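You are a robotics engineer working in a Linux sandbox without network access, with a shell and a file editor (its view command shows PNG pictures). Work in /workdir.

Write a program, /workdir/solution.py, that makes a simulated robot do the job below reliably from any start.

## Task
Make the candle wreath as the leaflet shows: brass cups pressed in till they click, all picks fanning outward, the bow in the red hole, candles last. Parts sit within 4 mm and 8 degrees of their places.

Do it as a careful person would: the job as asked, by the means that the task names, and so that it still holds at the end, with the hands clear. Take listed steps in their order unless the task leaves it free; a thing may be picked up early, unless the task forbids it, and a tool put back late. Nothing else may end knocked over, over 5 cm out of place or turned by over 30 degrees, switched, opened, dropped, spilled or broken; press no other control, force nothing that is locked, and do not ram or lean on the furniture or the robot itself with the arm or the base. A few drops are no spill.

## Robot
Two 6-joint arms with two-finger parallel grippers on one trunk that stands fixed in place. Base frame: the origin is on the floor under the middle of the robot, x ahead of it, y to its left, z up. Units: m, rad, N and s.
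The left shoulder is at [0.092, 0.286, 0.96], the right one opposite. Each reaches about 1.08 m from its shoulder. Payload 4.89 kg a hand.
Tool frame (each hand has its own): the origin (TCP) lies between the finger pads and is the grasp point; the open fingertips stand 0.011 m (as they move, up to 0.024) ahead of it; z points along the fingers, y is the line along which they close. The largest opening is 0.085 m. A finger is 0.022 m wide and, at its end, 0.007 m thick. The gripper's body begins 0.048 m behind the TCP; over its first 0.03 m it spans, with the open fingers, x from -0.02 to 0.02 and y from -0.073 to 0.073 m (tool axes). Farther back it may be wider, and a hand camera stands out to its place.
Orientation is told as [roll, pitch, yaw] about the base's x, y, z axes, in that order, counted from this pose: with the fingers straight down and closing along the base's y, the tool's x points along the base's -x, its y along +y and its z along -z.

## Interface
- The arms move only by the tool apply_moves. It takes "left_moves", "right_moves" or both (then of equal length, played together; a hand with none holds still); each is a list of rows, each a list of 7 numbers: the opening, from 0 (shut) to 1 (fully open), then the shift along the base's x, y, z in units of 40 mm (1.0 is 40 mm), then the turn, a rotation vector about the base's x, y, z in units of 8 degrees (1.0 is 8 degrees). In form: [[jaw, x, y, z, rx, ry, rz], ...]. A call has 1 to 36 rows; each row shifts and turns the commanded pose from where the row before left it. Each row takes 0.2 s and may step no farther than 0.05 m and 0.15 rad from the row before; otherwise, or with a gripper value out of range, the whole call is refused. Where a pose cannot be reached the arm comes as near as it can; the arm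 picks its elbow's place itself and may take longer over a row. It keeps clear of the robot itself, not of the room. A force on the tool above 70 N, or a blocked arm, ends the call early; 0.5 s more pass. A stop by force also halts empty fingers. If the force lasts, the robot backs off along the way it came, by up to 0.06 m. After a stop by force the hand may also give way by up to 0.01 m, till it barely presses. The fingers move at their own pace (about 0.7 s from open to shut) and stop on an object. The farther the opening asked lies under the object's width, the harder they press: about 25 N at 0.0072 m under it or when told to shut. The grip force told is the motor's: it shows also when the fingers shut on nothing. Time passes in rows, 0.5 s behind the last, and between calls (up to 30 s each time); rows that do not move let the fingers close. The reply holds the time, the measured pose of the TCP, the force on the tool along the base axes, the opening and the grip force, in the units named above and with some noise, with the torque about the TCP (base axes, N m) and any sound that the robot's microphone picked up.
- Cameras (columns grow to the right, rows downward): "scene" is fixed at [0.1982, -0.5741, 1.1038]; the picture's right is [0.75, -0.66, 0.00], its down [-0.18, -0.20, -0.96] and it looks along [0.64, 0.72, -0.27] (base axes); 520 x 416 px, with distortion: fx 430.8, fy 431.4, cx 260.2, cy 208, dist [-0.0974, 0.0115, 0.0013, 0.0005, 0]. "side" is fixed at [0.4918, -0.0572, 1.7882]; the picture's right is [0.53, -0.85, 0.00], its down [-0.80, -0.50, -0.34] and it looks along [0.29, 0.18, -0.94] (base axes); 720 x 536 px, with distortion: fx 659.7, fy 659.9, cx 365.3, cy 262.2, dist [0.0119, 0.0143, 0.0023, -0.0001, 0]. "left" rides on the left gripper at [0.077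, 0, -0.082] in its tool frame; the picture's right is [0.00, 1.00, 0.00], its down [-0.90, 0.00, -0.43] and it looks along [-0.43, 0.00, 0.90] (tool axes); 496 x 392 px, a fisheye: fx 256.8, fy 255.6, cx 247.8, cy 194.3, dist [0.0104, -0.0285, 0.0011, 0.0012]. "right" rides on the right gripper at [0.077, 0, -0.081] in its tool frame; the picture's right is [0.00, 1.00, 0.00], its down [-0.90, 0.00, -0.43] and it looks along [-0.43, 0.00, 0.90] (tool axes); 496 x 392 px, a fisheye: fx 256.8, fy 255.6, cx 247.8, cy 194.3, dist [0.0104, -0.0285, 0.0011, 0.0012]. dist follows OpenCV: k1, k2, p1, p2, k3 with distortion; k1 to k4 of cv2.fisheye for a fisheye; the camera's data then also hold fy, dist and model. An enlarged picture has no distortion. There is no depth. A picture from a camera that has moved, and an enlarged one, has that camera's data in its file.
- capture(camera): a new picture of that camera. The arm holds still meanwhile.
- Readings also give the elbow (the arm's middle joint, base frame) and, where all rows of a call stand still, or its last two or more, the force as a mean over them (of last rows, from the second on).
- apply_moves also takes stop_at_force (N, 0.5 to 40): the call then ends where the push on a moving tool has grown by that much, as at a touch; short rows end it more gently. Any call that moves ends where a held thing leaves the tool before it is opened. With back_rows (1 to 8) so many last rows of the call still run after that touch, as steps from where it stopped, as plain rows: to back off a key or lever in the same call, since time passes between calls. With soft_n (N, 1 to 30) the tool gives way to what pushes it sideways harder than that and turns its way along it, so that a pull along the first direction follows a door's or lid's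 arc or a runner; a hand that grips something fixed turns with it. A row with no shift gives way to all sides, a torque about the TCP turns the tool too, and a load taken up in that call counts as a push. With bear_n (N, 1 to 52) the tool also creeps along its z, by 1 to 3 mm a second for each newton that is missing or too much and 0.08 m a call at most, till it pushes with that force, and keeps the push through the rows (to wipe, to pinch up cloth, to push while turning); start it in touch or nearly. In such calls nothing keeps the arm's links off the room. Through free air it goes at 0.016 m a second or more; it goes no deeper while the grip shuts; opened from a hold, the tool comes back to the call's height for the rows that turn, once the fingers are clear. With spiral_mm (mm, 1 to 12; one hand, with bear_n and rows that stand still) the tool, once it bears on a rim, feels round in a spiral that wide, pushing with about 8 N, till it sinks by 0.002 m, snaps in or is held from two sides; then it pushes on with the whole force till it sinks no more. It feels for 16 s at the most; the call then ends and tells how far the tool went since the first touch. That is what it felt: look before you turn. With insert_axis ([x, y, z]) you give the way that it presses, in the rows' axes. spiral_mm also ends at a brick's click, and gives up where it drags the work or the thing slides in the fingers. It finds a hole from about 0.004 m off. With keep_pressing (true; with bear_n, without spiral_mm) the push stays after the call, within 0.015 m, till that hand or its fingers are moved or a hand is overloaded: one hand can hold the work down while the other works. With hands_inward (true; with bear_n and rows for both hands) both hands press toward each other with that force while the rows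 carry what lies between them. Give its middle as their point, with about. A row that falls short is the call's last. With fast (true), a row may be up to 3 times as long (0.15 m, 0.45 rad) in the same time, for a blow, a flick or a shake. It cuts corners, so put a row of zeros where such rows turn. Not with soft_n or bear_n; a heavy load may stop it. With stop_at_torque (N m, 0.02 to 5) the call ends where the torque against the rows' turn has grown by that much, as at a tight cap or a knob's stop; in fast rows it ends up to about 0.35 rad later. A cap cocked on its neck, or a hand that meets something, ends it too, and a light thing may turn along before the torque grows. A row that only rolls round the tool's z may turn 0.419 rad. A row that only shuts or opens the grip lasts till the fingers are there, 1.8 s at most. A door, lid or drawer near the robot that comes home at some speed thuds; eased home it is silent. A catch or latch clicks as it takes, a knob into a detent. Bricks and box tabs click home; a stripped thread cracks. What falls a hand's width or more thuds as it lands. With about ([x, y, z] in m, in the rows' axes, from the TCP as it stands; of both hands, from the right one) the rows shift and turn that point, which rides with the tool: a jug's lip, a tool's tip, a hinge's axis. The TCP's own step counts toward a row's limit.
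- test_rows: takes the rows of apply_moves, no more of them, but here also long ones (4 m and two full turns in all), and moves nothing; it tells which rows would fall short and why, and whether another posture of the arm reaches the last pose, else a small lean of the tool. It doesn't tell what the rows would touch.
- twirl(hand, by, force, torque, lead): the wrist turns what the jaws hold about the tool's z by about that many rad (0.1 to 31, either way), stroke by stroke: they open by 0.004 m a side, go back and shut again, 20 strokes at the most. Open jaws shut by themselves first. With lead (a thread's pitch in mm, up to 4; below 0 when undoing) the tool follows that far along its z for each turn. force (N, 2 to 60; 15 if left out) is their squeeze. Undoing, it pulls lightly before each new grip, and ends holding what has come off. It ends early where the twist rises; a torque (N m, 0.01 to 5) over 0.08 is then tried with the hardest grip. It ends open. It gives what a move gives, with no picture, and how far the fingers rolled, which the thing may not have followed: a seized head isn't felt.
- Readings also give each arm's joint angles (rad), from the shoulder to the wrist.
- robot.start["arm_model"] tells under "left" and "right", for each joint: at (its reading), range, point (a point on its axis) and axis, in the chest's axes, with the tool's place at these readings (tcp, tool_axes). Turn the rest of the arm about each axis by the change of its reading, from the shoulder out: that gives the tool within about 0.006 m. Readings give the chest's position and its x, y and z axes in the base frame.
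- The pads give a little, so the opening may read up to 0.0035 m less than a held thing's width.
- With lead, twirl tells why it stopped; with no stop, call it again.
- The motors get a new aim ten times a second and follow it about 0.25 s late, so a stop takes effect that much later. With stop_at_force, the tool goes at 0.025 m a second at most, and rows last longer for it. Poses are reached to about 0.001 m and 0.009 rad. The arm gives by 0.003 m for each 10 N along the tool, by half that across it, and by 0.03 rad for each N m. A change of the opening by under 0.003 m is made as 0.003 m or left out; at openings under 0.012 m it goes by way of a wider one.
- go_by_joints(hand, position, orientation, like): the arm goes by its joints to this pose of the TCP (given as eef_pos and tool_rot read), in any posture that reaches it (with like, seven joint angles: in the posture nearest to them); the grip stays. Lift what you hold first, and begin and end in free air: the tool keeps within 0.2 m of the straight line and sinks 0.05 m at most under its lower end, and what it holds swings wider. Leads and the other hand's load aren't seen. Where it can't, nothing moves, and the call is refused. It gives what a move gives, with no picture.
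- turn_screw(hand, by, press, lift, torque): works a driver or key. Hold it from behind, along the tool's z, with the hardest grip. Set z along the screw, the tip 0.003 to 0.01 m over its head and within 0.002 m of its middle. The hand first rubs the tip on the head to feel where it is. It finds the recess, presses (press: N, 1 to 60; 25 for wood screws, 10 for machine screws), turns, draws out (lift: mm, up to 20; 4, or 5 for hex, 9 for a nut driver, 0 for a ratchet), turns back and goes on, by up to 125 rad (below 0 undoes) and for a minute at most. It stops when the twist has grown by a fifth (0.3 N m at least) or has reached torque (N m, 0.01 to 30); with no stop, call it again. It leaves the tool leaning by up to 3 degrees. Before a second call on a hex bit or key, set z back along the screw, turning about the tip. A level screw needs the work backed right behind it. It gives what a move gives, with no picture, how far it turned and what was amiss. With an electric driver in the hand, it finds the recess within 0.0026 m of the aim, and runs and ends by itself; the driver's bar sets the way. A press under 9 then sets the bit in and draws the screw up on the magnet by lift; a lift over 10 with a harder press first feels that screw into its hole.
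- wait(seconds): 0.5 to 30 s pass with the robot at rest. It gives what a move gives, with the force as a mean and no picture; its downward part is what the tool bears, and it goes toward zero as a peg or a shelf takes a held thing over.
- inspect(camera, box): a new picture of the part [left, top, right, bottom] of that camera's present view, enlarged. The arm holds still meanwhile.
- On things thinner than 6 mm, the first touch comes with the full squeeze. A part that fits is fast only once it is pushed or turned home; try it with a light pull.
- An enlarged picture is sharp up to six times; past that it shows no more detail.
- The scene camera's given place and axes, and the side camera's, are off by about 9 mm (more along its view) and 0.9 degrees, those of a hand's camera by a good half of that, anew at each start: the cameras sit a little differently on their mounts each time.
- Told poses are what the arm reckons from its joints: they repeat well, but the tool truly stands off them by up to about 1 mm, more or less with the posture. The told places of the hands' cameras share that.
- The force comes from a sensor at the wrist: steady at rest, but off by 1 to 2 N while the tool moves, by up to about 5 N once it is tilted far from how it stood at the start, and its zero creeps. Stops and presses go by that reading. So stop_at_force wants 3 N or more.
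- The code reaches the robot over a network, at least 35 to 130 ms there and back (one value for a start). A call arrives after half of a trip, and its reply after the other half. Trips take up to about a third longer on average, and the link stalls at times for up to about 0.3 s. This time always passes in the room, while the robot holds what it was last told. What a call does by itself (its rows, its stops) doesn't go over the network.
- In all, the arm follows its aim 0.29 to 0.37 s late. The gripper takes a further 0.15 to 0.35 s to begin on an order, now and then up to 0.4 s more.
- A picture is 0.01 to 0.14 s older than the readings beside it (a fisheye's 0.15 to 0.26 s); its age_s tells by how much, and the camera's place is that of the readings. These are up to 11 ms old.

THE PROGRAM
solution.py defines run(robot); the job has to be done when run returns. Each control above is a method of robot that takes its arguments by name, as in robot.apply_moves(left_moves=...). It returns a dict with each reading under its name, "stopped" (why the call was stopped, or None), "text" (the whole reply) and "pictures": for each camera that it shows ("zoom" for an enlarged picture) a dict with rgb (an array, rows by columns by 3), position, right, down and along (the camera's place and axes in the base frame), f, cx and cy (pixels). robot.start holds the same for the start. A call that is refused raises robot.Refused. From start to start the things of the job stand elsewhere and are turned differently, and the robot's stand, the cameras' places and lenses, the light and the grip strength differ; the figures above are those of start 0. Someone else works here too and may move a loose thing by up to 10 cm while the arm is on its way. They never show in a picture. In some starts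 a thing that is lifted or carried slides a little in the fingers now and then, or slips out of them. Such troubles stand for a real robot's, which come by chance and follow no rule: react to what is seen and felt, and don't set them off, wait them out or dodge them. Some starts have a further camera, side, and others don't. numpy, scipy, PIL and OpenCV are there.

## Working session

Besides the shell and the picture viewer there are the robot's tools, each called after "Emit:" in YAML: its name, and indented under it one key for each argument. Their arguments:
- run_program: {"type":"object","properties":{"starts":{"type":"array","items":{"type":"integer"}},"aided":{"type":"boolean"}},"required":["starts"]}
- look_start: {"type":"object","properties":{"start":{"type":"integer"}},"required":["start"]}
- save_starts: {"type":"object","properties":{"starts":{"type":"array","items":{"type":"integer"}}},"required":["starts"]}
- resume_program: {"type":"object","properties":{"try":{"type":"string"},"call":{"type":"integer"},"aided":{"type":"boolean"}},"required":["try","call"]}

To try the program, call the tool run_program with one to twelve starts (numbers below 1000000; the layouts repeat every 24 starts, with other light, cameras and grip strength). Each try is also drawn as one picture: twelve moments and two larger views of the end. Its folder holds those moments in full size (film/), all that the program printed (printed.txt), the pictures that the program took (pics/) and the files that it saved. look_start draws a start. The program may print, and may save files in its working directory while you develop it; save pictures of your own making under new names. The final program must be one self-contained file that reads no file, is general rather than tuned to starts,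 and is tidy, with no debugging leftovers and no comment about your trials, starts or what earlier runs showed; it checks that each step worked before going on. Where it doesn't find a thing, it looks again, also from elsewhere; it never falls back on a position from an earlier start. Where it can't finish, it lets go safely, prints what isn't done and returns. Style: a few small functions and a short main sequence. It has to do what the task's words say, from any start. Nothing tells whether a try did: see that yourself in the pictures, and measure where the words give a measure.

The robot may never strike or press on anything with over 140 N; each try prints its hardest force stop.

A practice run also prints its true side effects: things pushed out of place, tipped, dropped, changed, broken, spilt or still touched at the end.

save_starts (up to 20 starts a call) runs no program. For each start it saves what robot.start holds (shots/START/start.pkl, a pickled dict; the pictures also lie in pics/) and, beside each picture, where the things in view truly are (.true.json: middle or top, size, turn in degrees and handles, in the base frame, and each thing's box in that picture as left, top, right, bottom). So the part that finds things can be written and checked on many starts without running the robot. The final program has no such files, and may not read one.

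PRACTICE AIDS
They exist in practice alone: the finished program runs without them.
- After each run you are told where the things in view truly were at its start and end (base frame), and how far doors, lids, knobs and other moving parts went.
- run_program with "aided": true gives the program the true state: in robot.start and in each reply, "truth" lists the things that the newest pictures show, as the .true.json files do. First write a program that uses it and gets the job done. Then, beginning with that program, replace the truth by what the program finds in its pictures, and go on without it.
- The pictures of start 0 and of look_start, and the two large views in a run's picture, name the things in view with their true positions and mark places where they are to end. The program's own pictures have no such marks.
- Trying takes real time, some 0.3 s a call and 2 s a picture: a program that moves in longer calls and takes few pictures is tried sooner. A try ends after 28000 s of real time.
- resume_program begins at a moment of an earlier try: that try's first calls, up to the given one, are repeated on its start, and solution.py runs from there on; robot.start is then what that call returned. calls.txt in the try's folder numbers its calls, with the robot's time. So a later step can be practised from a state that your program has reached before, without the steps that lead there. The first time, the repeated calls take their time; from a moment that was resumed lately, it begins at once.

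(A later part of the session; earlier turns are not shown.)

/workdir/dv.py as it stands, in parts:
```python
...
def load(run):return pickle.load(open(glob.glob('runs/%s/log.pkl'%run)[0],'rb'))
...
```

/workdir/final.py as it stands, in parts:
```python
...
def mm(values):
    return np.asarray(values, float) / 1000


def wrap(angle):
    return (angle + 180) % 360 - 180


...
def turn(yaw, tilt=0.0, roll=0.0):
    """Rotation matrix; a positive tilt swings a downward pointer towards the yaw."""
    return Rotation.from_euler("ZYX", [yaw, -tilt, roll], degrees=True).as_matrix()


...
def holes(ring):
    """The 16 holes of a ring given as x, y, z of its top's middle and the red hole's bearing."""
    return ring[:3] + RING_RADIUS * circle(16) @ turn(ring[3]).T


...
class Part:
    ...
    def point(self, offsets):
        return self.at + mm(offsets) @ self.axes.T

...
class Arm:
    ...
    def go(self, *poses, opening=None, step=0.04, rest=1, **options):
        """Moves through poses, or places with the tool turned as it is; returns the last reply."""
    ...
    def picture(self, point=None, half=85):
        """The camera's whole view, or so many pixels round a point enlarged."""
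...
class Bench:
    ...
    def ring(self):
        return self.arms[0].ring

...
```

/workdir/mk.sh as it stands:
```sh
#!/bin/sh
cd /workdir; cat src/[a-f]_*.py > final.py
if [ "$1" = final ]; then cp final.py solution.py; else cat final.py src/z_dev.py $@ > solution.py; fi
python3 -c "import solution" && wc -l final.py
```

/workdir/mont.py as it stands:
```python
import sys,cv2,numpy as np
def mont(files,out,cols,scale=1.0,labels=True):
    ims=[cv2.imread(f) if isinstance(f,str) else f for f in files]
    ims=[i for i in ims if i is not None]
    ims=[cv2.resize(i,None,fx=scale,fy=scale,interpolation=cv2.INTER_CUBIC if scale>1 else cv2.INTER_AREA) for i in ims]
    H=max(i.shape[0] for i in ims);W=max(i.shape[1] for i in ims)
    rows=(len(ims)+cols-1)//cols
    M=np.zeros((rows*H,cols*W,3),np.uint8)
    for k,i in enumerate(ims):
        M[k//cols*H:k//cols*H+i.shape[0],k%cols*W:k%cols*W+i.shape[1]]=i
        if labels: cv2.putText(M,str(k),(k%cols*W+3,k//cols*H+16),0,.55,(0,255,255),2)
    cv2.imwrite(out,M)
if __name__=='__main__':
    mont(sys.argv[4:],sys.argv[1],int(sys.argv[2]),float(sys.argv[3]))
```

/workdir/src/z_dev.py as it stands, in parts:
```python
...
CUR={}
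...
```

```bash
cd /workdir && n=$(grep -n "SHIFT berry" runs/018_start12/log.txt | head -1 | cut -d: -f1); sed -n "$((n-12)),$((n+24))p" runs/018_start12/log.txt | cut -c1-230; echo; n=$(grep -n "TRANSFER \[bow" runs/018_start12/log.txt | head -1 | cut -d: -f1); sed -n "$((n-8)),$((n+28))p" runs/018_start12/log.txt | cut -c1-230
```

```text
  209 r 388 park [0.4996, -0.4803, 1.0295] [0.3 0.1 0.1] F[0.3, 0.6, -0.2] w0.0272   
  210 l 391 look_at [0.8286, 0.2201, 0.9139] [ -2.4 -28.3  40.9] F[-0.1, 1.2, -0.1] w0.0272   
  211 PIC 54 ['measure', 'look_at']
measure -> berry([0.8338, 0.2225, 0.7587] y89.1 t2 hNone s0.83) (0.1s)
TRANSFER [berry([0.8338, 0.2225, 0.7587] y89.1 t2 hNone s0.83) plan(left c4.0 [0.829, 0.221, 0.803, 40.116, 28.375, -2.176] -> berry([0.8875, -0.0138, 0.7647] y-27.0 t0 h7 s0.00))]
  212 l 393 take [0.8292, 0.2202, 0.8532] [ -1.9 -28.5  40.2] F[-0.7, 1.1, 0.0] w0.0272   
  213 l 396 take [0.8296, 0.2203, 0.8041] [ -1.9 -28.5  40.2] F[-0.2, 1.8, -0.3] w0.0272 {'stop_at_force': 8}  
  214 l 398 take [0.8295, 0.2204, 0.804] [ -2.4 -28.3  40.4] F[-0.1, 1.4, 0.0] w0.0140   
take -> [[0.017, 0.0, 0.042] [[-0.559, 0.662, -0.499], [0.764, 0.645, -0.0], [0.322, -0.381, -0.867]]] (0.0s)
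  215 l 399 carry [0.829, 0.2211, 0.8784] [ -2.4 -28.3  39.9] F[-0.7, 2.1, -0.6] w0.0140   
  216 l 404 carry [0.8868, -0.0085, 0.8536] [ -0.2 -29.9 -76.7] F[-0.1, -0.2, -0.4] w0.0140   
  217 PIC 55 ['look_in_hand', 'insert']
SHIFT berry [-0.  3.  4.] 5
  218 l 405 insert [0.8856, -0.0085, 0.8278] [ -0.2 -35.  -76.7] F[0.0, 0.0, 1.0] w0.0140   
  219 l 407 insert [0.886, -0.007, 0.8168] [  0.2 -34.7 -76.9] F[1.6, 1.5, 0.7] w0.0140 {'stop_at_force': 7} stopped in row 6 (left hand): the force on the tool changed by as much as was asked; the commanded p 
seat -> False (0.0s)
  220 l 408 insert [0.8859, -0.0081, 0.8314] [  0.  -34.9 -76.8] F[0.3, 0.3, -0.6] w0.0140   
  221 PIC 56 ['look_in_hand', 'insert']
SHIFT berry [-0.  3.  3.] 5
  222 l 410 insert [0.8857, -0.0099, 0.8279] [  0.  -34.9 -76.8] F[0.6, -0.5, -0.2] w0.0140   
  223 l 412 insert [0.8857, -0.0103, 0.8198] [  0.  -35.  -76.8] F[0.5, -0.1, 1.6] w0.0140 {'stop_at_force': 7} stopped in row 6 (left hand): the force on the tool changed by as much as was asked; the commanded p 
seat -> False (0.0s)
  224 l 413 insert [0.8857, -0.0104, 0.8344] [  0.  -34.9 -76.8] F[0.8, 0.2, -0.5] w0.0140   
  225 PIC 57 ['look_in_hand', 'insert']
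SHIFT berry [0. 3. 3.] 5
  226 l 414 insert [0.8849, -0.0038, 0.8286] [  0.  -34.9 -77.3] F[-0.1, -0.1, 0.8] w0.0140   
  227 l 417 insert [0.8857, -0.0049, 0.8058] [  0.2 -35.2 -77.4] F[1.0, -2.0, 0.8] w0.0140 {'stop_at_force': 7} stopped in row 8 (left hand): the force on the tool changed by as much as was asked; the commanded p 
seat -> True (0.0s)
insert -> True (0.2s)
  228 l 418 let_go [0.8846, -0.0042, 0.8057] [  0.2 -35.2 -76.9] F[0.3, 0.7, 0.7] w0.0272   
  229 l 420 let_go [0.8849, -0.004, 0.9109] [  0.2 -35.2 -76.9] F[1.2, -0.2, -0.3] w0.0272   
  230 PIC 58 ['measure', 'fit']
measure -> berry([0.8901, -0.0143, 0.7647] y-27.1 t8 h7 s0.83) (0.0s)
fit -> False (0.6s)
choose -> berry([0.7531, 0.3438, 0.7587] y90.0 t3 hNone s0.38) (0.4s)
  231 l 426 look_at [0.7496, 0.3435, 0.9128] [ -1.8 -17.9  50.7] F[0.1, 0.9, -0.2] w0.0272   
  232 PIC 59 ['measure', 'look_at']

measure -> berry([0.7322, -0.0427, 0.765] y-135.9 t8 h2 s0.80) (0.0s)
fit -> False (0.4s)
choose -> bow([0.9239, -0.3058, 0.7587] y-90.0 t3 hNone s0.30) (0.0s)
  258 r 476 look_at [0.923, -0.3067, 0.9108] [ -0.1 -22.4  89.8] F[-0.8, -0.1, 0.1] w0.0305   
  259 PIC 65 ['measure', 'look_at']
  260 r 479 face [0.8792, -0.3054, 0.9254] [  0.1 -14.9  -0.3] F[0.0, 0.6, -0.9] w0.0305   
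  261 PIC 66 ['measure', 'look_at']
measure -> bow([0.9254, -0.3049, 0.759] y-90.3 t3 hNone s0.67) (0.1s)
TRANSFER [bow([0.9254, -0.3049, 0.759] y-90.3 t3 hNone s0.67) plan(right c4.5 [0.925, -0.305, 0.804, 89.664, 17.5, 0.0] -> bow([0.7054, 0.0252, 0.765] y-179.9 t0 h0 s0.00))]
  262 r 483 take [0.9255, -0.3042, 0.8542] [ -0.1 -17.4  89.7] F[-0.4, 0.3, 0.5] w0.0305   
  263 r 486 take [0.9257, -0.3048, 0.8037] [ -0.1 -17.4  89.7] F[-0.6, 0.1, 0.8] w0.0305 {'stop_at_force': 8}  
  264 r 488 take [0.9256, -0.3049, 0.8036] [ -0.1 -17.4  89.7] F[-1.6, 0.3, 0.6] w0.0160   
take -> [[0.013, 0.0, 0.043] [[0.966, 0.001, -0.257], [0.001, -1.0, -0.0], [-0.257, -0.0, -0.966]]] (0.0s)
  265 r 490 carry [0.9258, -0.305, 0.9153] [ -0.1 -17.4  89.7] F[-0.4, 0.1, -0.4] w0.0160   
  266 r 494 carry [0.7072, 0.0257, 0.8532] [  0.1 -14.9   0. ] F[-0.3, 0.6, -0.4] w0.0160   
  267 PIC 67 ['look_in_hand', 'insert']
  268 r 495 insert [0.7075, 0.0253, 0.8316] [  0.1 -14.9   0. ] F[-0.6, 0.6, -0.3] w0.0160   
  269 r 498 insert [0.7073, 0.0253, 0.8081] [  0.  -14.9   0. ] F[-0.5, 0.6, 0.7] w0.0160 {'stop_at_force': 7} stopped in row 8 (right hand): the force on the tool changed by as much as was asked; the commanded  
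seat -> True (0.0s)
insert -> True (0.0s)
  270 r 499 let_go [0.7073, 0.0253, 0.8081] [  0.  -14.9   0. ] F[-0.4, 0.6, -0.5] w0.0305   
  271 r 502 let_go [0.7072, 0.0252, 0.9104] [  0.  -14.9   0. ] F[-0.6, 0.9, -1.2] w0.0305   
  272 PIC 68 ['measure', 'fit']
  273 r 505 face [0.7057, -0.0204, 0.9318] [  0.  -14.9  90.1] F[-0.3, 0.6, -0.2] w0.0305   
  274 PIC 69 ['measure', 'fit']
measure -> bow([0.7046, 0.0275, 0.765] y176.4 t8 h0 s0.66) (0.1s)
fit -> False (0.3s)
choose -> candle([0.9249, -0.2008, 0.7417] y0.0 t0 hNone s0.40) (2.1s)
  275 r 510 look_at [0.9227, -0.2048, 0.9118] [ -0.2 -25.   60. ] F[-1.2, 0.6, -0.3] w0.0345   
  276 PIC 70 ['measure', 'look_at']
measure -> candle([0.9259, -0.1985, 0.742] y0.0 t0 hNone s0.82) (0.0s)
TRANSFER [candle([0.9259, -0.1985, 0.742] y0.0 t0 hNone s0.82) plan(right c1.0 [0.923, -0.203, 0.818, 60.0, 25.0, 0.0] -> candle([0.8954, 0.0255, 0.77] y-20 t0 h8 s0.00))]
  277 r 512 take [0.9235, -0.2027, 0.8685] [ -0.2 -25.   60.2] F[-0.9, 0.8, 0.3] w0.0345   
  278 r 515 take [0.9237, -0.2028, 0.8188] [  0.3 -25.3  60. ] F[-1.1, 0.4, 0.3] w0.0345 {'stop_at_force': 8}  
  279 r 516 take [0.9237, -0.2029, 0.8189] [  0.2 -25.3  60. ] F[-1.0, 0.2, 0.3] w0.0208   
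take -> [[0.028, 0.0, 0.072] [[-0.451, -0.783, -0.428], [-0.867, 0.499, 0.0], [0.213, 0.371, -0.904]]] (0.0s)
  280 r 518 carry [0.9232, -0.2029, 0.9437] [ -0.1 -24.9  60.1] F[-1.2, 0.4, -1.1] w0.0208   
```

```bash
cd /workdir && cat dv.py sh.py; python3 - <<'E'
import pickle
L=pickle.load(open('runs/018_start12/log.pkl','rb'))
for i in (65,66,67,68,69,70,75):
    t=L[i]['truth']
    print(i,[x for x in t if 'bow' in str(x)])
E
```

```text
exec(open('final.py').read())
import pickle,glob,sys,time
from mont import mont
np.set_printoptions(precision=1,suppress=True,linewidth=200)
def load(run):return pickle.load(open(glob.glob('runs/%s/log.pkl'%run)[0],'rb'))
def prep(l,blur=1.3):
    p=remount(l,l['m']) if 'm' in l else dict(l)
    p['edges']=edge_layer(p['rgb'],blur)
    if p.get('woodcol') is not None:p.update(colour_layers(p['rgb'],p['woodcol']));p['clear']=1-p['hand']
    return p
def overlay(p,pts,k=2,half=130,c=None):
    P=project(p,pts).reshape(-1,2);c=P.mean(0) if c is None else c
    im=cv2.warpAffine((255*(p['rgb'][...,::-1]/255)**.7).astype('u1'),np.float32([[k,0,k*(half-c[0])],[0,k,k*(half-c[1])]]),(int(2*half*k),)*2,flags=cv2.INTER_CUBIC)
    for u in (P-c+half)*k:cv2.circle(im,tuple(int(x*4) for x in u),5,(255,0,255),-1,cv2.LINE_AA,2)
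    return im
import sys,pickle,glob
from mont import mont
d=glob.glob('runs/%s'%sys.argv[1])[0]
L=pickle.load(open(d+'/log.pkl','rb'))
I=[l['rgb'][...,::-1].copy() for l in L]
I=eval('I[%s]'%sys.argv[2]) if ':' in sys.argv[2] else [I[int(i)] for i in sys.argv[2].split(',')]
out=sys.argv[3] if len(sys.argv)>3 else 'a'
mont(I,'v/%s.png'%out,min(4,len(I)) if len(I)<=8 else 6,(.8 if len(I)>2 else 1.3) if len(I)<=8 else .6)
65 [{'name': 'bow pick', 'centre': [0.925, -0.336, 0.777], 'size': [0.078, 0.066, 0.065], 'yaw': -90.0, 'tilt': 2, 'foot_top_z': [0.742, 0.811]}]
66 [{'name': 'bow pick', 'centre': [0.925, -0.336, 0.777], 'size': [0.078, 0.066, 0.065], 'yaw': -90.0, 'tilt': 2, 'foot_top_z': [0.742, 0.811]}]
67 [{'name': 'bow pick', 'centre': [0.674, 0.028, 0.828], 'size': [0.078, 0.066, 0.065], 'yaw': 175.0, 'tilt': 1, 'foot_top_z': [0.795, 0.861]}]
68 [{'name': 'bow pick', 'centre': [0.672, 0.029, 0.781], 'size': [0.078, 0.066, 0.065], 'yaw': 174.0, 'tilt': 7, 'foot_top_z': [0.744, 0.818]}]
69 [{'name': 'bow pick', 'centre': [0.672, 0.029, 0.781], 'size': [0.078, 0.066, 0.065], 'yaw': 174.0, 'tilt': 7, 'foot_top_z': [0.744, 0.818]}]
70 [{'name': 'bow pick', 'centre': [0.672, 0.029, 0.781], 'size': [0.078, 0.066, 0.065], 'yaw': 174.0, 'tilt': 7, 'foot_top_z': [0.744, 0.818]}]
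75 [{'name': 'bow pick', 'centre': [0.672, 0.029, 0.781], 'size': [0.078, 0.066, 0.065], 'yaw': 173.0, 'tilt': 7, 'foot_top_z': [0.744, 0.818]}]
```

```bash
cd /workdir && cat > t36.py <<'E'
from dv import *
import os
for d in sorted(glob.glob('runs/01[78]_*')):
    L=pickle.load(open(d+'/log.pkl','rb'));ring=L[-1]['ringpose'];H=holes(ring)
    out={}
    for l in L:
      for t in l['truth'] or []:
        if 'candle' in t['name']:continue
        c=np.array(t['centre']);r=np.linalg.norm(c[:2]-ring[:2])
        if abs(r-.129)<.01 and c[2]<.785:
            h=int(round(wrap(np.degrees(np.arctan2(*(c-ring[:3])[1::-1]))-ring[3])/22.5))%16
            out[h]=(t['tilt'],wrap(t['yaw']-180-22.5*h))
    print(d[5:],' '.join('%d:%d/%+.0f'%(h,*out[h]) for h in sorted(out)))
E
python3 t36.py; grep -h -A4 "TRANSFER \[bow" runs/01[578]_*/log.txt | grep -o "w0.01[0-9]*" | tr '\n' ' '
```

```text
017_start13 0:6/+0 1:8/+2 2:9/+0 4:8/-1 5:7/+2 6:10/+0 7:8/-2 9:8/+4 10:9/+0 11:7/-2 12:8/+0 14:9/+0 15:8/-2
017_start14 0:6/+1 1:8/+4 2:9/+0 4:8/+0 5:7/+2 6:10/+0 7:8/-0 9:8/+2 10:8/+0 11:7/-0 12:8/+1 14:9/+0 15:8/+0
017_start16 0:6/+0 1:8/+6 2:9/+0 4:8/-1 5:7/+2 6:9/+0 7:8/-2 9:8/+4 10:9/+0 11:7/-2 12:8/+1 14:9/+0 15:8/-2
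017_start19 0:6/+0 1:8/+2 2:9/-1 4:8/-2 5:7/+0 6:9/+0 7:8/-2 9:8/+4 10:9/+0 11:7/-2 12:8/+2 14:9/+0 15:8/-2
018_start1 0:6/+1 1:8/+2 2:9/+0 4:8/-2 5:7/+2 6:10/+0 7:8/-4 9:8/-0 10:9/+0 11:7/-4 12:8/-5 14:10/+0 15:8/-2
018_start12 0:7/-7 1:8/+0 2:9/+0 4:8/-1 5:7/+0 6:10/+0 7:8/-4 9:8/+2 10:10/+0 11:7/-4 12:8/+0 14:9/+0 15:8/-2
018_start18 0:6/+0 1:8/+2 2:8/+0 4:8/+0 5:7/+2 6:9/+0 7:8/-0 9:8/+4 10:9/+0 11:7/-0 12:8/+2 14:9/+0 15:8/-0
w0.0160 w0.0160 w0.0160 w0.0163 w0.0164 w0.0161 w0.0159 w0.0158 w0.0159 w0.0160 w0.0160 w0.0160 w0.0160 w0.0159 w0.0159 w0.0160 w0.0161 
```

```bash
cd /workdir && for d in runs/00[5-9]* runs/010* runs/011*; do echo == $d; ls $d | tr '\n' ' '; echo; head -c 900 $d/printed.txt; done 2>/dev/null | cut -c1-220 | head -120; ls old
```

```text
== runs/005_start3
calls.txt film film.png log.pkl pics printed.txt solution.py 
right t 1.7 p [ 0.5498 -0.3498  1.0503] err [-0.2  0.2  0.3] rot [0. 0. 0.] F [-0.1  0.   0.1] w 0.0852 0.0 stop None [] real 1.0
   TEXT ["right joints allow a turn about the tool's z of: [3.142, -2.793]"]
left t 4.5 p [0.7882 0.0248 0.9318] err [ 0.3 -0.2 -0. ] rot [0. 0. 0.] F [0.1 0.  0.3] w 0.0852 0.1 stop None [] real 1.7
   TEXT ["left joints allow a turn about the tool's z of: [3.316, -2.618]"]
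shot ring (392, 496, 3) {'position': array([0.71  , 0.0255, 1.0134]), 'right': array([-3.e-04,  1.e+00,  8.e-04]), 'down': array([ 9.028e-01, -1.000e-04,  4.300e-01]), 'along': array([ 4.300e-01,  9.000e-04, -9.028e-01])
shot ring (496, 496, 3) {'position': array([0.7099, 0.0256, 1.0134]), 'right': arra== runs/006_start3
calls.txt film film.png log.pkl pics printed.txt solution.py 
r 2.2 [ 0.4997 -0.4498  1.0501] err [-0.3  0.2  0.1] rot [0. 0. 0.] F [-0.4  0.1  0. ] w 0.0852 0.0 stop None
l 4.5 [0.6599 0.0503 1.0799] err [-0.1  0.3 -0.1] rot [0.11 0.   0.  ] F [ 0.  -0.3  0. ] w 0.0852 0.2 stop None
shot find
ring [0.80135427 0.02629055 0.7668678  3.14258545]
l 6.7 [0.7313 0.0514 0.8907] err [-0.8 -0.1  0.6] rot [ 0.12  0.05 -0.23] F [0.5 0.8 0.8] w 0.0852 0.1 stop None
shot ring
l 10.2 [0.8053 0.0377 0.9383] err [-0.2  0.  -0.4] rot [0.1  0.27 0.11] F [-0.4  0.2 -0.3] w 0.0852 0.1 stop None
shot ring
l 16.2 [0.7985 0.0148 0.9386] err [ 1.3 -0.1 -0.1] rot [0.03 0.42 0.42] F [ 0.2 -0.8  0. ] w 0.0852 0.1 stop None
shot ring
l 18.9 [0.8035 0.0248 1.0043] err [ -2.8  -1.5 -12.5] rot [ 0.74 -1.86 10.39] F [ 0.  -0.1 -0.3] w 0.0852 0.1 stop None
   TEXT ['left hand out of reach, approached as far as the arm can: row 9 (row 9: joint 3 at its end (1 is at the shoulder); == runs/007_start0
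calls.txt film film.png log.pkl pics printed.txt solution.py 
  r 2.9 [ 0.4999 -0.4799  1.0298] err [-0.1  0.1 -0.2] rot [0.1 0.  0. ] F [ 0.4  0.3 -0.5] w 0.0853   
  l 6.1 [0.6598 0.0492 1.0797] err [-0.2 -0.8 -0.3] rot [0.1 0.  0. ] F [-0.5 -0.6  0.1] w 0.0853   
  l 8.5 [0.7341 0.1403 0.8971] err [-0.4 -0.1  0.3] rot [-0.2  0.2 -0. ] F [-0.5 -0.4  1.1] w 0.0853   
  l 11.8 [0.804  0.1736 0.9257] err [-0.2  0.1 -0.3] rot [-0.1  0.   0. ] F [-0.2 -0.5 -0.3] w 0.0853   
  l 17.4 [0.785  0.0809 0.9254] err [ 0.2 -1.  -0.6] rot [-0.   0.   0.2] F [-0.3  0.1  0.5] w 0.0853   
  l 19.9 [0.8074 0.1179 0.9221] err [ 0.7 -0.3 -0.8] rot [-0.1  0.3  0.1] F [-0.8 -0.4  0.3] w 0.0853   
calib [0.7988, 0.126, 0.7656, 3.1392, 0.0, -0.0022, -0.0071, -0.0013, -0.0038, 0.0003, 0.095] 0.339 [16, 16, 16, 16]
  l 25.3 [0.7759 0.3253 0.9644] err [-0.9 -0.7 -1.2] rot [-0.   0.2  0.1] F [-0.5  0.3 -0.2] w 0.0853   
  l 27.2 [0.7762 0.4652 0.9643] err [-0.6 -0.8 -1.3] r== runs/007_start10
calls.txt film film.png log.pkl pics printed.txt solution.py 
  r 2.5 [ 0.4997 -0.4799  1.03  ] err [-0.3  0.1  0. ] rot [0.1 0.  0. ] F [ 0.3  0.3 -0.1] w 0.0851   
  l 4.7 [0.6594 0.0502 1.0799] err [-0.6  0.2 -0.1] rot [0. 0. 0.] F [-0.9  0.4  0.1] w 0.0851   
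  l 7.0 [0.7314 0.0508 0.9019] err [0.3 0.2 0.9] rot [-0.   0.2 -0.1] F [-0.5 -0.1  0.4] w 0.0851   
  l 10.5 [0.804  0.0759 0.93  ] err [-0.3  0.7 -0.2] rot [ 0. -0. -0.] F [-0.2  0.6  0. ] w 0.0851   
  l 16.2 [ 0.7741 -0.0135  0.9303] err [-0.1 -0.   0.1] rot [-0.2 -0.2 -0.1] F [ 0.  -0.2  0.7] w 0.0851   
  l 18.9 [0.8011 0.0197 0.927 ] err [ 0.9 -0.3 -0. ] rot [-0.  -0.3 -0.2] F [-0.4 -0.3  0.3] w 0.0851   
calib [0.801, 0.0252, 0.7659, 3.137, 0.0008, 0.0033, 0.0016, -0.0009, -0.0123, 0.0039, 0.095] 0.231 [16, 16, 16, 16]
  l 24.2 [0.7806 0.2245 0.9656] err [ 1.6 -0.7 -0.3] rot [-0.1  0.1  0.2] F [-0.4 -0.4  0. ] w 0.0851   
  l 26.2 [0.7807 0.3651 0.9657] err [ 1.7 -0.1 -0.2] rot [-0== runs/007_start2
calls.txt film film.png log.pkl pics printed.txt solution.py 
  r 2.2 [ 0.5001 -0.4801  1.0299] err [ 0.1 -0.1 -0.1] rot [0. 0. 0.] F [-0.3  0.3 -0.2] w 0.0851   
  l 4.6 [0.6603 0.0497 1.0803] err [ 0.3 -0.3  0.3] rot [0.1 0.  0. ] F [-0.1  0.2  0. ] w 0.0851   
  l 7.0 [ 7.291e-01 -2.000e-04  8.964e-01] err [-0.8  0.2 -0.1] rot [-0.  0.  0.] F [-0.4  1.3  1. ] w 0.0851   
  l 10.6 [0.8042 0.0202 0.9251] err [-0.3  0.6 -0.6] rot [0.2 0.1 0.1] F [0.2 0.8 0.1] w 0.0851   
  l 16.4 [ 0.7698 -0.0672  0.9252] err [ 0.9 -0.2 -0.5] rot [-0.1 -0.2 -0. ] F [-0.7  0.1  0.2] w 0.0851   
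  l 19.1 [ 0.7977 -0.0348  0.9223] err [ 0.7  0.4 -0.2] rot [-0.1  0.2  0.2] F [-0.5 -0.2  0.3] w 0.0851   
calib [0.7982, -0.0257, 0.7663, 3.1343, -0.0023, 0.0025, -0.0045, -0.0022, 0.0029, -0.0073, 0.095] 0.362 [16, 16, 16, 16]
  l 24.4 [0.7774 0.1739 0.9656] err [ 1.2 -0.4 -0.7] rot [-0.1 -0.1  0.1] F [-0.1 -0.1 -0.1] w 0.0851   
  l 26.5 [0.777  0.3143 0.9653] err [ 0.8  == runs/007_start5
calls.txt film film.png log.pkl pics printed.txt solution.py 
  r 3.0 [ 0.4997 -0.4795  1.0302] err [-0.3  0.5  0.2] rot [0.  0.  0.1] F [-0.2  0.3  0.2] w 0.0852   
  l 5.3 [0.6598 0.0505 1.0797] err [-0.2  0.5 -0.3] rot [0. 0. 0.] F [ 0.1  0.  -0.1] w 0.0852   
  l 7.7 [0.7277 0.0982 0.8993] err [-0.  -0.1  0.1] rot [ 0.  -0.2 -0.1] F [0.1 0.3 1.2] w 0.0852   
  l 11.2 [0.7992 0.1271 0.9284] err [-0.1 -0.2  0. ] rot [-0.1  0.2  0.1] F [ 1.1 -0.2 -1.2] w 0.0852   
  l 16.9 [0.7742 0.0369 0.9281] err [-0.4 -0.  -0.3] rot [-0.1 -0.1  0.1] F [-0.9  0.5  1.6] w 0.0852   
  l 19.6 [0.798  0.0727 0.9246] err [-0.6  0.8 -0.7] rot [-0.2  0.1 -0.1] F [ 0.1  0.1 -0.1] w 0.0852   
calib [0.8001, 0.0766, 0.7656, 3.1414, -0.002, 0.0031, 0.0011, -0.0045, -0.0048, -0.0106, 0.095] 0.335 [16, 16, 16, 16]
  l 25.1 [0.7779 0.2765 0.9655] err [-0.2 -0.1 -0.1] rot [-0.1  0.2  0. ] F [0.3 0.  0.4] w 0.0852   
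  l 27.2 [0.778  0.4166 0.9657] err [-0.1 -0.   0.1] rot [-0== runs/008_start5
calls.txt film film.png log.pkl pics printed.txt solution.py 
   TRUTH held {'name': 'willow pick', 'centre': [0.8, -0.052, 0.776], 'size': [0.08, 0.042, 0.051], 'yaw': -90.0, 'tilt': 2, 'foot_top_z': [0.749, 0.803]}
  r 166.3 [ 0.7948 -0.0136  0.8096] err [0.  0.1 0.2] rot [-0.  -0.1  0.1] F [-0.6 -0.4  1.2] w 0.014   
  r 167.9 [ 0.7952 -0.0137  0.8095] err [-0.6  0.   0.1] rot [-0.   0.1  0.2] F [-3.6  0.   1.2] w 0.014   
  r 169.5 [ 0.7956 -0.0141  0.8094] err [-1.2 -0.4  0. ] rot [-0.1  0.2  0.1] F [-3.8 -0.3  1.3] w 0.014   
  r 171.1 [ 0.7965 -0.0137  0.8096] err [-1.3  0.   0.2] rot [-0.1  0.4  0. ] F [-4.8 -1.5  0.9] w 0.014   
  r 172.6 [ 0.7954 -0.014   0.8091] err [ 0.6 -0.3 -0.3] rot [-0.2 -0.3  0.1] F [ 0.4 -1.5  1. ] w 0.014   
  r 174.2 [ 0.7943 -0.0134  0.8095] err [0.5 0.3 0.1] rot [ 0.  -0.3  0.1] F [2.3 0.  0.5] w 0.014   
  r 175.8 [ 0.7938 -0.0136  0.8092] err [ 1.   0.1 -0.2] rot [ 0.1 -0.4  0.2] F [3.1 0.8 0.2] w 0.014   
 == runs/009_start5
calls.txt film film.png log.pkl pics printed.txt solution.py 
  r 165.7 [ 0.7946 -0.0126  0.809 ] err [-0.2 -1.  -0.5] rot [-0.3  0.   0.1] F [-1.3 -3.3  1.1] w 0.014   
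  r 167.2 [ 0.7946 -0.0119  0.8081] err [-0.2 -0.3  2.6] rot [-0.2 -0.3  0.1] F [-1.8 -1.5  6.4] w 0.014   
Traceback (most recent call last):
  File "solution.py", line 291, in run
    scene(robot,P,35,'held')
    ~~~~~^^^^^^^^^^^^^^^^^^^
  File "solution.py", line 283, in scene
    if np.linalg.norm(np.array(t['centre'])[:2]-P[:2]-[0,-.02])<.03:print('   TRUTH',tag,r['t'],t)
                                                                                         ~^^^^^
KeyError: 't'
== runs/010_start5
calls.txt film film.png log.pkl pics printed.txt solution.py 
  r 165.7 [ 0.7946 -0.0126  0.809 ] err [-0.2 -1.  -0.5] rot [-0.3  0.   0.1] F [-1.3 -3.   1.3] w 0.014   
  r 167.2 [ 0.7946 -0.0119  0.8081] err [-0.2 -0.3  2.6] rot [-0.2 -0.3  0.1] F [-1.7 -1.7  6.3] w 0.014   
   TRUTH held {'name': 'willow pick', 'centre': [0.8, -0.051, 0.776], 'size': [0.08, 0.042, 0.051], 'yaw': -90.0, 'tilt': 0, 'foot_top_z': [0.751, 0.802]}
  r 169.7 [ 0.7945 -0.0119  0.8081] err [-0.3 -0.3  2.6] rot [-0.3 -0.3  0.1] F [-0.1  0.6  1. ] w 0.0184   
   TRUTH inward 18 {'name': 'willow pick', 'centre': [0.799, -0.053, 0.774], 'size': [0.08, 0.042, 0.051], 'yaw': -92.0, 'tilt': 7, 'foot_top_z': [0.743, 0.804]}
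  r 171.0 [ 0.7945 -0.0119  0.8081] err [-0.3 -0.3  2.6] rot [-0.3 -0.3  0.1] F [-0.1  0.1  0.7] w 0.0264   
   TRUTH inward 26 {'name': 'willow pick', 'centre': [0.799, -0.053, 0.774], 'size': [0.08, 0.042, 0.051], 'yaw': -92.0, 'tilt': 7, 'foot_top_z': [0.== runs/011_start2
calls.txt film film.png log.pkl pics printed.txt solution.py 
  r 2.0 [ 0.4998 -0.4797  1.0297] err [-0.2  0.3 -0.3 -0.  -0.   0. ] F [-0.2  0.7 -0.5] w 0.0851   
  l 4.2 [0.66   0.0497 1.0799] err [ 0.  -0.3 -0.1  0.  -0.   0.1] F [0.  0.8 0.2] w 0.0851   
  l 6.5 [0.7147 0.0057 0.8861] err [-0.7 -0.  -0.3  0.2 -0.1  0. ] F [-0.3  1.3  1.7] w 0.0851   
  l 9.9 [0.7962 0.0211 0.9245] err [-0.5  0.5 -0.6  0.1  0.1 -0.4] F [0.1 0.7 0.7] w 0.0851   
  l 13.2 [ 0.7829 -0.0221  0.9313] err [-0.6  0.2 -0.1  0.2 -0.2  0. ] F [0.  0.5 0.5] w 0.0851   
  l 16.5 [ 0.7621 -0.0614  0.9247] err [-0.6  0.6 -0.4 -0.2  0.1  0.2] F [-0.9  0.1  0.3] w 0.0851   
calib [0.7982, -0.0256, 0.7653, 3.1342, -0.0021, 0.0014, -0.004, -0.0048, 0.0027, -0.0076, 0.095] 0.28 [16, 16, 16, 16]
  l 20.6 [0.7757 0.1745 0.9651] err [-0.5  0.1 -0.2 -0.1 -0.   0. ] F [-0.3 -0.1  0.3] w 0.0851   
  l 22.6 [0.7761 0.3144 0.9652] err [-0.1 -0.  -0.1  0.  -0.   0. ] F [-0.2  0.2  0.7] w 0.== runs/011_start7
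calls.txt film film.png log.pkl pics printed.txt solution.py 
  r 2.3 [ 0.4991 -0.4803  1.0302] err [-0.9 -0.3  0.2 -0.  -0.   0.1] F [0.  0.3 0.3] w 0.0851   
  l 4.5 [0.6595 0.0496 1.0802] err [-0.5 -0.4  0.2 -0.  -0.   0. ] F [ 0.7 -0.3  0.1] w 0.0851   
  l 6.7 [0.712  0.0578 0.889 ] err [ 0.2  0.4  0.6  0.1  0.  -0.2] F [ 0.3 -0.1  0.4] w 0.0851   
  l 10.2 [0.792  0.0773 0.9273] err [ 0.1 -0.1  0.2 -0.1  0.1  0. ] F [ 0.2 -0.1  0. ] w 0.0851   
  l 13.4 [0.7814 0.0333 0.9338] err [-0.1 -0.4  0.4  0.1 -0.3  0.1] F [ 0.2 -0.3  0. ] w 0.0851   
  l 16.6 [ 0.7626 -0.0074  0.9278] err [-0.6 -0.1  0.7 -0.2  0.2  0.1] F [ 0.4  0.  -0.1] w 0.0851   
calib [0.7998, 0.0251, 0.7657, 3.1348, -0.0013, 0.0002, 0.0024, -0.0162, -0.0102, -0.0017, 0.095] 0.457 [16, 16, 16, 16]
  l 20.6 [0.778  0.2259 0.9656] err [ 0.2  0.8 -0.1  0.2 -0.  -0.1] F [ 0.1 -0.5  0. ] w 0.0851   
  l 22.4 [0.778  0.3651 0.9654] err [ 0.2  0.  -0.3  0.3 -0.  -0.1] F [ 0.2 -0.6 -0.4]
final_015.py
src_015
```

View /workdir/start0/pics/000_side.png

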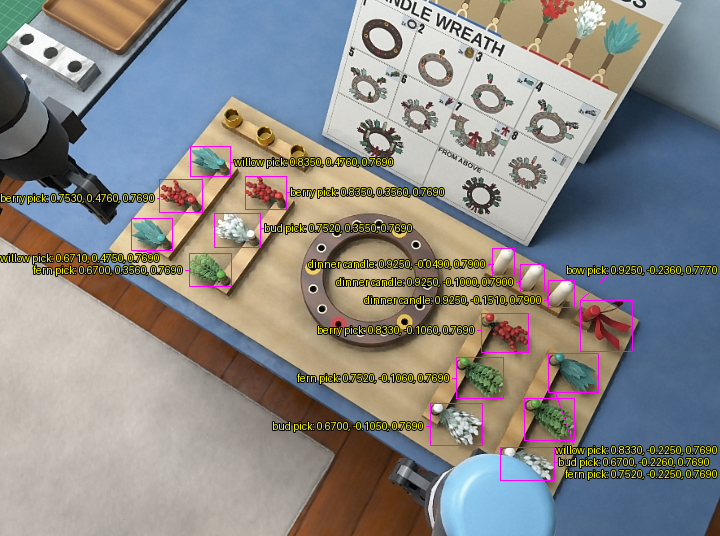

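```bash
cd /workdir && grep -h TRUTH runs/008_start5/printed.txt runs/010_start5/printed.txt | sed -E "s/'name': //; s/'size': \[[^]]*\], //" | cut -c1-170; sed -n '/^def scene/,$p' runs/008_start5/solution.py | head -70
```

```text
   TRUTH held {'willow pick', 'centre': [0.8, -0.052, 0.776], 'yaw': -90.0, 'tilt': 2, 'foot_top_z': [0.749, 0.803]}
   TRUTH out {'willow pick', 'centre': [0.8, -0.052, 0.797], 'yaw': -90.0, 'tilt': 3, 'foot_top_z': [0.769, 0.824]}
   TRUTH pressed {'willow pick', 'centre': [0.8, -0.052, 0.776], 'yaw': -90.0, 'tilt': 2, 'foot_top_z': [0.749, 0.802]}
   TRUTH open {'willow pick', 'centre': [0.799, -0.054, 0.773], 'yaw': -90.0, 'tilt': 8, 'foot_top_z': [0.743, 0.804]}
   TRUTH free {'willow pick', 'centre': [0.799, -0.054, 0.773], 'yaw': -90.0, 'tilt': 8, 'foot_top_z': [0.743, 0.804]}
   TRUTH top pressed {'willow pick', 'centre': [0.8, -0.053, 0.774], 'yaw': -91.0, 'tilt': 5, 'foot_top_z': [0.745, 0.804]}
   TRUTH after {'willow pick', 'centre': [0.799, -0.054, 0.773], 'yaw': -91.0, 'tilt': 8, 'foot_top_z': [0.743, 0.804]}
   TRUTH held {'willow pick', 'centre': [0.8, -0.051, 0.776], 'yaw': -90.0, 'tilt': 0, 'foot_top_z': [0.751, 0.802]}
   TRUTH inward 18 {'willow pick', 'centre': [0.799, -0.053, 0.774], 'yaw': -92.0, 'tilt': 7, 'foot_top_z': [0.743, 0.804]}
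   TRUTH inward 26 {'willow pick', 'centre': [0.799, -0.053, 0.774], 'yaw': -92.0, 'tilt': 7, 'foot_top_z': [0.743, 0.804]}
   TRUTH wait {'willow pick', 'centre': [0.799, -0.053, 0.774], 'yaw': -92.0, 'tilt': 7, 'foot_top_z': [0.743, 0.804]}
   TRUTH wait {'willow pick', 'centre': [0.799, -0.053, 0.774], 'yaw': -92.0, 'tilt': 7, 'foot_top_z': [0.743, 0.804]}
   TRUTH regrip {'willow pick', 'centre': [0.799, -0.053, 0.774], 'yaw': -93.0, 'tilt': 6, 'foot_top_z': [0.744, 0.805]}
   TRUTH rack held {'willow pick', 'centre': [0.833, -0.276, 0.769], 'yaw': -93.0, 'tilt': 6, 'foot_top_z': [0.739, 0.799]}
   TRUTH rack free {'willow pick', 'centre': [0.833, -0.276, 0.77], 'yaw': -92.0, 'tilt': 4, 'foot_top_z': [0.742, 0.799]}
   TRUTH rack wait {'willow pick', 'centre': [0.833, -0.276, 0.77], 'yaw': -92.0, 'tilt': 4, 'foot_top_z': [0.742, 0.799]}
def scene(robot,P,half=14,tag='scene'):
    c=robot.capture(camera='scene')['pictures']['scene'] if not hasattr(scene,'c') else scene.c
    scene.c=c
    u=project(c,P);r=robot.inspect(camera='scene',box=[int(u[0]-half*1.25),int(u[1]-half),int(u[0]+half*1.25),int(u[1]+half)])
    LOG.append(dict(r['pictures']['zoom'],tag=tag))
    for t in r.get('truth') or []:
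        if np.linalg.norm(np.array(t['centre'])[:2]-[.8,-.054])<.02:print('   TRUTH',tag,t)
def run(robot):
  try:
    h=Arm.__new__(Arm);h.robot=robot;h.name='right';h.side=-1;h.jaw=0;h.read(robot.start);h.cmd=h.p;h.yaw,h.tilt=-50,25;h.C=ori(-50,25);h.m=np.zeros(6)
    P=np.array([.8,-.03,.785]);p0=h.p.copy()
    scene(robot,P,35,'held')
    h.go((p0+UP*.001,),hold=3)
    for d in([1,0,0],[-1,0,0],[0,1,0],[0,-1,0]):
        for s in(.001,.002,.003):
            h.go((p0+UP*.001+np.array(d)*s,),hold=3)
        h.go((p0+UP*.001,),hold=3)
    h.go((p0+UP*.022,),hold=3)
    scene(robot,P,35,'out')
    h.go((p0+UP*.002,),hold=3,step=.004)
    h.go(hold=12,bear_n=22,insert_axis=[0,0,-1]) if 0 else None
    for dz in(.002,.004,.006):h.go((p0-UP*dz,),hold=5)
    scene(robot,P,35,'pressed')
    h.go((p0+UP*.003,),hold=3)
    h.go((p0-UP*.001,),hold=3)
    h.go(width=.026);scene(robot,P,35,'open')
    h.go((p0+UP*.06,));scene(robot,P,35,'free')
    top=np.array([.8,-.0225,.764+.037+.024])
    h.go((top+UP*.03,-50,0),width=0)
    h.go((top+UP*.006,))
    for dz in(.002,0,-.002,-.004,-.006,-.008,-.011,-.014):
        h.go((top+UP*dz,),hold=3)
    scene(robot,P,35,'top pressed')
    h.go((top+UP*.04,));scene(robot,P,35,'after')
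  finally:pickle.dump(LOG,open('log.pkl','wb'))
```

```bash
cd /workdir && sed -n '/^def scene/,$p' runs/010_start5/solution.py | head -50; cat runs/008_start5/printed.txt | cut -c1-130 | head -70
```

```text
def scene(robot,P,half=14,tag='scene'):
    c=robot.capture(camera='scene')['pictures']['scene'] if not hasattr(scene,'c') else scene.c
    scene.c=c
    u=project(c,P);r=robot.inspect(camera='scene',box=[int(u[0]-half*1.25),int(u[1]-half),int(u[0]+half*1.25),int(u[1]+half)])
    LOG.append(dict(r['pictures']['zoom'],tag=tag))
    for t in r.get('truth') or []:
        if np.linalg.norm(np.array(t['centre'])[:2]-P[:2]-[0,-.02])<.03:print('   TRUTH',tag,t)
def run(robot):
  try:
    h=Arm.__new__(Arm);h.robot=robot;h.name='right';h.side=-1;h.jaw=0;h.read(robot.start);h.cmd=h.p;h.yaw,h.tilt=-50,25;h.C=ori(-50,25);h.m=np.zeros(6)
    P=np.array([.8,-.03,.785]);p0=h.p.copy()
    def back(d):
        h.go((p0+[0,-.002,.0],),width=.026);h.go(width=0);h.go((p0+UP*.002,));scene(robot,P,35,'regrip')
    h.go((p0+[0,.002,.001],));h.go((p0+[0,.002,-.003],),hold=3)
    scene(robot,P,35,'held')
    h.go(width=.018);scene(robot,P,35,'inward 18')
    h.go(width=.026);scene(robot,P,35,'inward 26')
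    robot.wait(seconds=30);scene(robot,P,35,'wait')
    robot.wait(seconds=30);robot.wait(seconds=30);robot.wait(seconds=30);scene(robot,P,35,'wait')
    h.go((p0+[0,0,0],),hold=0);h.go(width=0);scene(robot,P,35,'regrip')
    a=np.array([0.8276,-0.2371,0.8027])
    h.go((p0+UP*.07,),(a+UP*.07,),(a+UP*.02,));h.go((a-UP*.004,),step=.004,stop_at_force=6)
    Q=np.array([.833,-.2425,.78]);scene(robot,Q,35,'rack held')
    h.go(width=.026);h.go((a+UP*.05,));scene(robot,Q,35,'rack free')
    robot.wait(seconds=30);scene(robot,Q,35,'rack wait')
  finally:pickle.dump(LOG,open('log.pkl','wb'))
   TRUTH held {'name': 'willow pick', 'centre': [0.8, -0.052, 0.776], 'size': [0.08, 0.042, 0.051], 'yaw': -90.0, 'tilt': 2, 'foot
  r 166.3 [ 0.7948 -0.0136  0.8096] err [0.  0.1 0.2] rot [-0.  -0.1  0.1] F [-0.6 -0.4  1.2] w 0.014   
  r 167.9 [ 0.7952 -0.0137  0.8095] err [-0.6  0.   0.1] rot [-0.   0.1  0.2] F [-3.6  0.   1.2] w 0.014   
  r 169.5 [ 0.7956 -0.0141  0.8094] err [-1.2 -0.4  0. ] rot [-0.1  0.2  0.1] F [-3.8 -0.3  1.3] w 0.014   
  r 171.1 [ 0.7965 -0.0137  0.8096] err [-1.3  0.   0.2] rot [-0.1  0.4  0. ] F [-4.8 -1.5  0.9] w 0.014   
  r 172.6 [ 0.7954 -0.014   0.8091] err [ 0.6 -0.3 -0.3] rot [-0.2 -0.3  0.1] F [ 0.4 -1.5  1. ] w 0.014   
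  r 174.2 [ 0.7943 -0.0134  0.8095] err [0.5 0.3 0.1] rot [ 0.  -0.3  0.1] F [2.3 0.  0.5] w 0.014   
  r 175.8 [ 0.7938 -0.0136  0.8092] err [ 1.   0.1 -0.2] rot [ 0.1 -0.4  0.2] F [3.1 0.8 0.2] w 0.014   
  r 177.4 [ 0.793  -0.0131  0.8094] err [1.2 0.6 0. ] rot [-0.  -0.5  0.2] F [3.2 0.1 0.6] w 0.014   
  r 179.0 [ 0.7943 -0.0133  0.8094] err [-0.5  0.4  0. ] rot [ 0.1 -0.1  0.1] F [-0.9  0.4  0.2] w 0.014   
  r 180.5 [ 0.7946 -0.0128  0.8094] err [-0.2 -0.1  0. ] rot [-0.1  0.1  0. ] F [-2.9 -0.8  0.5] w 0.014   
  r 182.1 [ 0.7946 -0.0123  0.8093] err [-0.2 -0.6 -0.1] rot [-0.3 -0.   0. ] F [-1.8 -2.7  0.5] w 0.014   
  r 183.7 [ 0.7945 -0.0121  0.8093] err [-0.3 -1.4 -0.1] rot [-0.4 -0.  -0. ] F [-1.9 -3.2  0.5] w 0.014   
  r 185.3 [ 0.7941 -0.0134  0.8094] err [-0.7  0.3  0. ] rot [ 0.1 -0.1  0.2] F [-0.6  1.6  0.9] w 0.014   
  r 186.9 [ 0.7945 -0.0138  0.8095] err [-0.3  0.9  0.1] rot [ 0.2 -0.1  0.2] F [-1.5  2.4  0.7] w 0.014   
  r 188.4 [ 0.7952 -0.0149  0.8098] err [0.4 0.8 0.4] rot [ 0.2 -0.1  0.1] F [-0.6  3.5  0.4] w 0.014   
  r 190.0 [ 0.7953 -0.0154  0.8099] err [0.5 1.3 0.5] rot [ 0.3 -0.2  0.2] F [0.  4.1 0.2] w 0.014   
  r 191.6 [ 0.7948 -0.0138  0.8088] err [ 0.  -0.1 -0.6] rot [-0.2 -0.2  0.1] F [ 0.7 -1.6  1.3] w 0.014   
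  r 193.2 [ 0.7947 -0.0136  0.8297] err [-0.1  0.1 -0.7] rot [-0.  -0.1  0.2] F [-0.9  0.3  0.1] w 0.014   
   TRUTH out {'name': 'willow pick', 'centre': [0.8, -0.052, 0.797], 'size': [0.08, 0.042, 0.051], 'yaw': -90.0, 'tilt': 3, 'foot_
  r 195.9 [ 0.7948 -0.0139  0.8103] err [ 0.  -0.2 -0.1] rot [-0.  -0.1  0.2] F [-0.2  0.1  0.6] w 0.014   
  r 197.9 [ 0.7948 -0.0137  0.8083] err [0.  0.  1.9] rot [-0.1 -0.4  0.1] F [-0.2 -0.1  4.5] w 0.014   
  r 199.9 [ 0.7949 -0.0135  0.8083] err [0.1 0.2 3.9] rot [-0.2 -0.4  0.1] F [-1.  -0.4  8.1] w 0.014   
  r 201.8 [ 0.795  -0.0131  0.8079] err [0.2 0.6 5.5] rot [-0.2 -0.5  0.1] F [-2.2 -0.6 11.3] w 0.014   
   TRUTH pressed {'name': 'willow pick', 'centre': [0.8, -0.052, 0.776], 'size': [0.08, 0.042, 0.051], 'yaw': -90.0, 'tilt': 2, 'f
  r 203.5 [ 0.7942 -0.0136  0.8111] err [-0.6  0.1 -0.3] rot [-0.  -0.1  0.1] F [-0.3 -0.2  0.8] w 0.014   
  r 205.1 [ 0.7943 -0.0137  0.8083] err [-0.5  0.   0.9] rot [-0.1 -0.2  0.1] F [-0.6 -0.1  3.3] w 0.014   
  r 206.5 [ 0.7942 -0.0137  0.8074] err [-0.6  0.   0. ] rot [-0.1 -0.2  0.1] F [-1.  -0.2  1. ] w 0.0264   
   TRUTH open {'name': 'willow pick', 'centre': [0.799, -0.054, 0.773], 'size': [0.08, 0.042, 0.051], 'yaw': -90.0, 'tilt': 8, 'fo
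  r 208.0 [ 0.7945 -0.0138  0.8681] err [-0.3 -0.1 -0.3] rot [-0.1 -0.2  0.1] F [-0.5 -0.1  0.5] w 0.0264   
   TRUTH free {'name': 'willow pick', 'centre': [0.799, -0.054, 0.773], 'size': [0.08, 0.042, 0.051], 'yaw': -90.0, 'tilt': 8, 'fo
  r 209.9 [ 0.7999 -0.0223  0.8552] err [-0.1  0.2  0.2] rot [ 0.  -0.2 -0. ] F [-0.3  0.4  0.5] w 0.0   
  r 211.1 [ 0.8    -0.0224  0.8314] err [0.  0.1 0.4] rot [ 0.  -0.2  0.1] F [ 0.1 -0.3  0.4] w 0.0   
  r 212.7 [ 0.8002 -0.0223  0.8273] err [0.2 0.2 0.3] rot [ 0.  -0.2  0.1] F [-0.3 -0.4  0.9] w 0.0   
  r 214.2 [ 0.7999 -0.0222  0.8263] err [-0.1  0.3  1.3] rot [ 0.  -0.2  0.1] F [-0.1  0.3  3.1] w 0.0   
  r 215.8 [ 0.8001 -0.0219  0.8262] err [0.1 0.6 3.2] rot [ 0.1 -0.3  0.1] F [-0.2  0.6  6.5] w 0.0   
  r 217.4 [ 0.8007 -0.0218  0.8264] err [0.7 0.7 5.4] rot [ 0.1 -0.5 -0. ] F [-1.1  1.1 10. ] w 0.0   
  r 219.0 [ 0.8002 -0.0214  0.8263] err [0.2 1.1 7.3] rot [ 0.2 -0.5  0.1] F [-0.7  1.6 13.4] w 0.0   
  r 220.6 [ 0.8006 -0.0215  0.8262] err [0.6 1.  9.2] rot [ 0.2 -0.5  0.1] F [-1.4  2.1 16.6] w 0.0   
  r 222.2 [ 0.801 -0.021  0.826] err [ 1.   1.5 12. ] rot [ 0.3 -0.6  0.1] F [-2.1  2.6 21.9] w 0.0   
  r 223.7 [ 0.8009 -0.0206  0.8259] err [ 0.9  1.9 14.9] rot [ 0.4 -0.7  0.1] F [-2.3  3.5 27.4] w 0.0   
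   TRUTH top pressed {'name': 'willow pick', 'centre': [0.8, -0.053, 0.774], 'size': [0.08, 0.042, 0.051], 'yaw': -91.0, 'tilt': 5
  r 225.2 [ 0.8    -0.0226  0.8651] err [ 0.  -0.1  0.1] rot [ 0.1 -0.2  0.1] F [ 0.1 -0.1  0.2] w 0.0   
   TRUTH after {'name': 'willow pick', 'centre': [0.799, -0.054, 0.773], 'size': [0.08, 0.042, 0.051], 'yaw': -91.0, 'tilt': 8, 'f
```

```bash
cd /workdir && cat > src/z_lean.py <<'E'
import random,os
random.seed(os.urandom(4))
_ds=do_step
def do_step(bench,kind,free):
    if kind in('cup','candle'):return
    CUR['lean']=random.choice([0,3,-3]);CUR['in']=random.choice([0,2,3.5])
    _ds(bench,kind,free)
_gi=goals_in
def goals_in(ring,kind,hole):
    g=_gi(ring,kind,hole)
    return [replace(x,lie=turn(x.yaw,-CUR.get('lean',0))) for x in g]
def _tr_of(arm,goal):
    arm.picture(goal.at)
    c=goal.point([30,0,10])
    t=min(arm.robot.truth,key=lambda t:np.linalg.norm(np.array(t['centre'])-c))
    r=np.linalg.norm(np.array(t['centre'])[:2]-arm.ring[:2])
    return 't%d z%d'%(t['tilt'],t['foot_top_z'][0]*1000-700)
_in=insert
def insert(arm,part,grasp,goal,obstacles):
    ok=_in(arm,part,grasp,goal,obstacles)
    if ok:
        a=_tr_of(arm,goal);d=turn(goal.yaw)[:,0]
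        r=arm.go(arm.aim[:3]-mm(CUR['in'])*d,rest=3);F=np.array(r[arm.name+'_contact_force'])
        b=_tr_of(arm,goal)
        arm.go(opening=.0175);c=_tr_of(arm,goal)
        arm.go(opening=.027);e=_tr_of(arm,goal)
        print(part.kind,goal.hole,'lean',CUR['lean'],'in',CUR['in'],'rel %.0f'%wrap(arm.pose[3]-goal.yaw),'F %.1f %.1f'%(F@d,F[2]),'|',a,'|',b,'|',c,'|',e)
    return ok
E
./mk.sh src/z_lean.py
```

```text
1164 final.py
```

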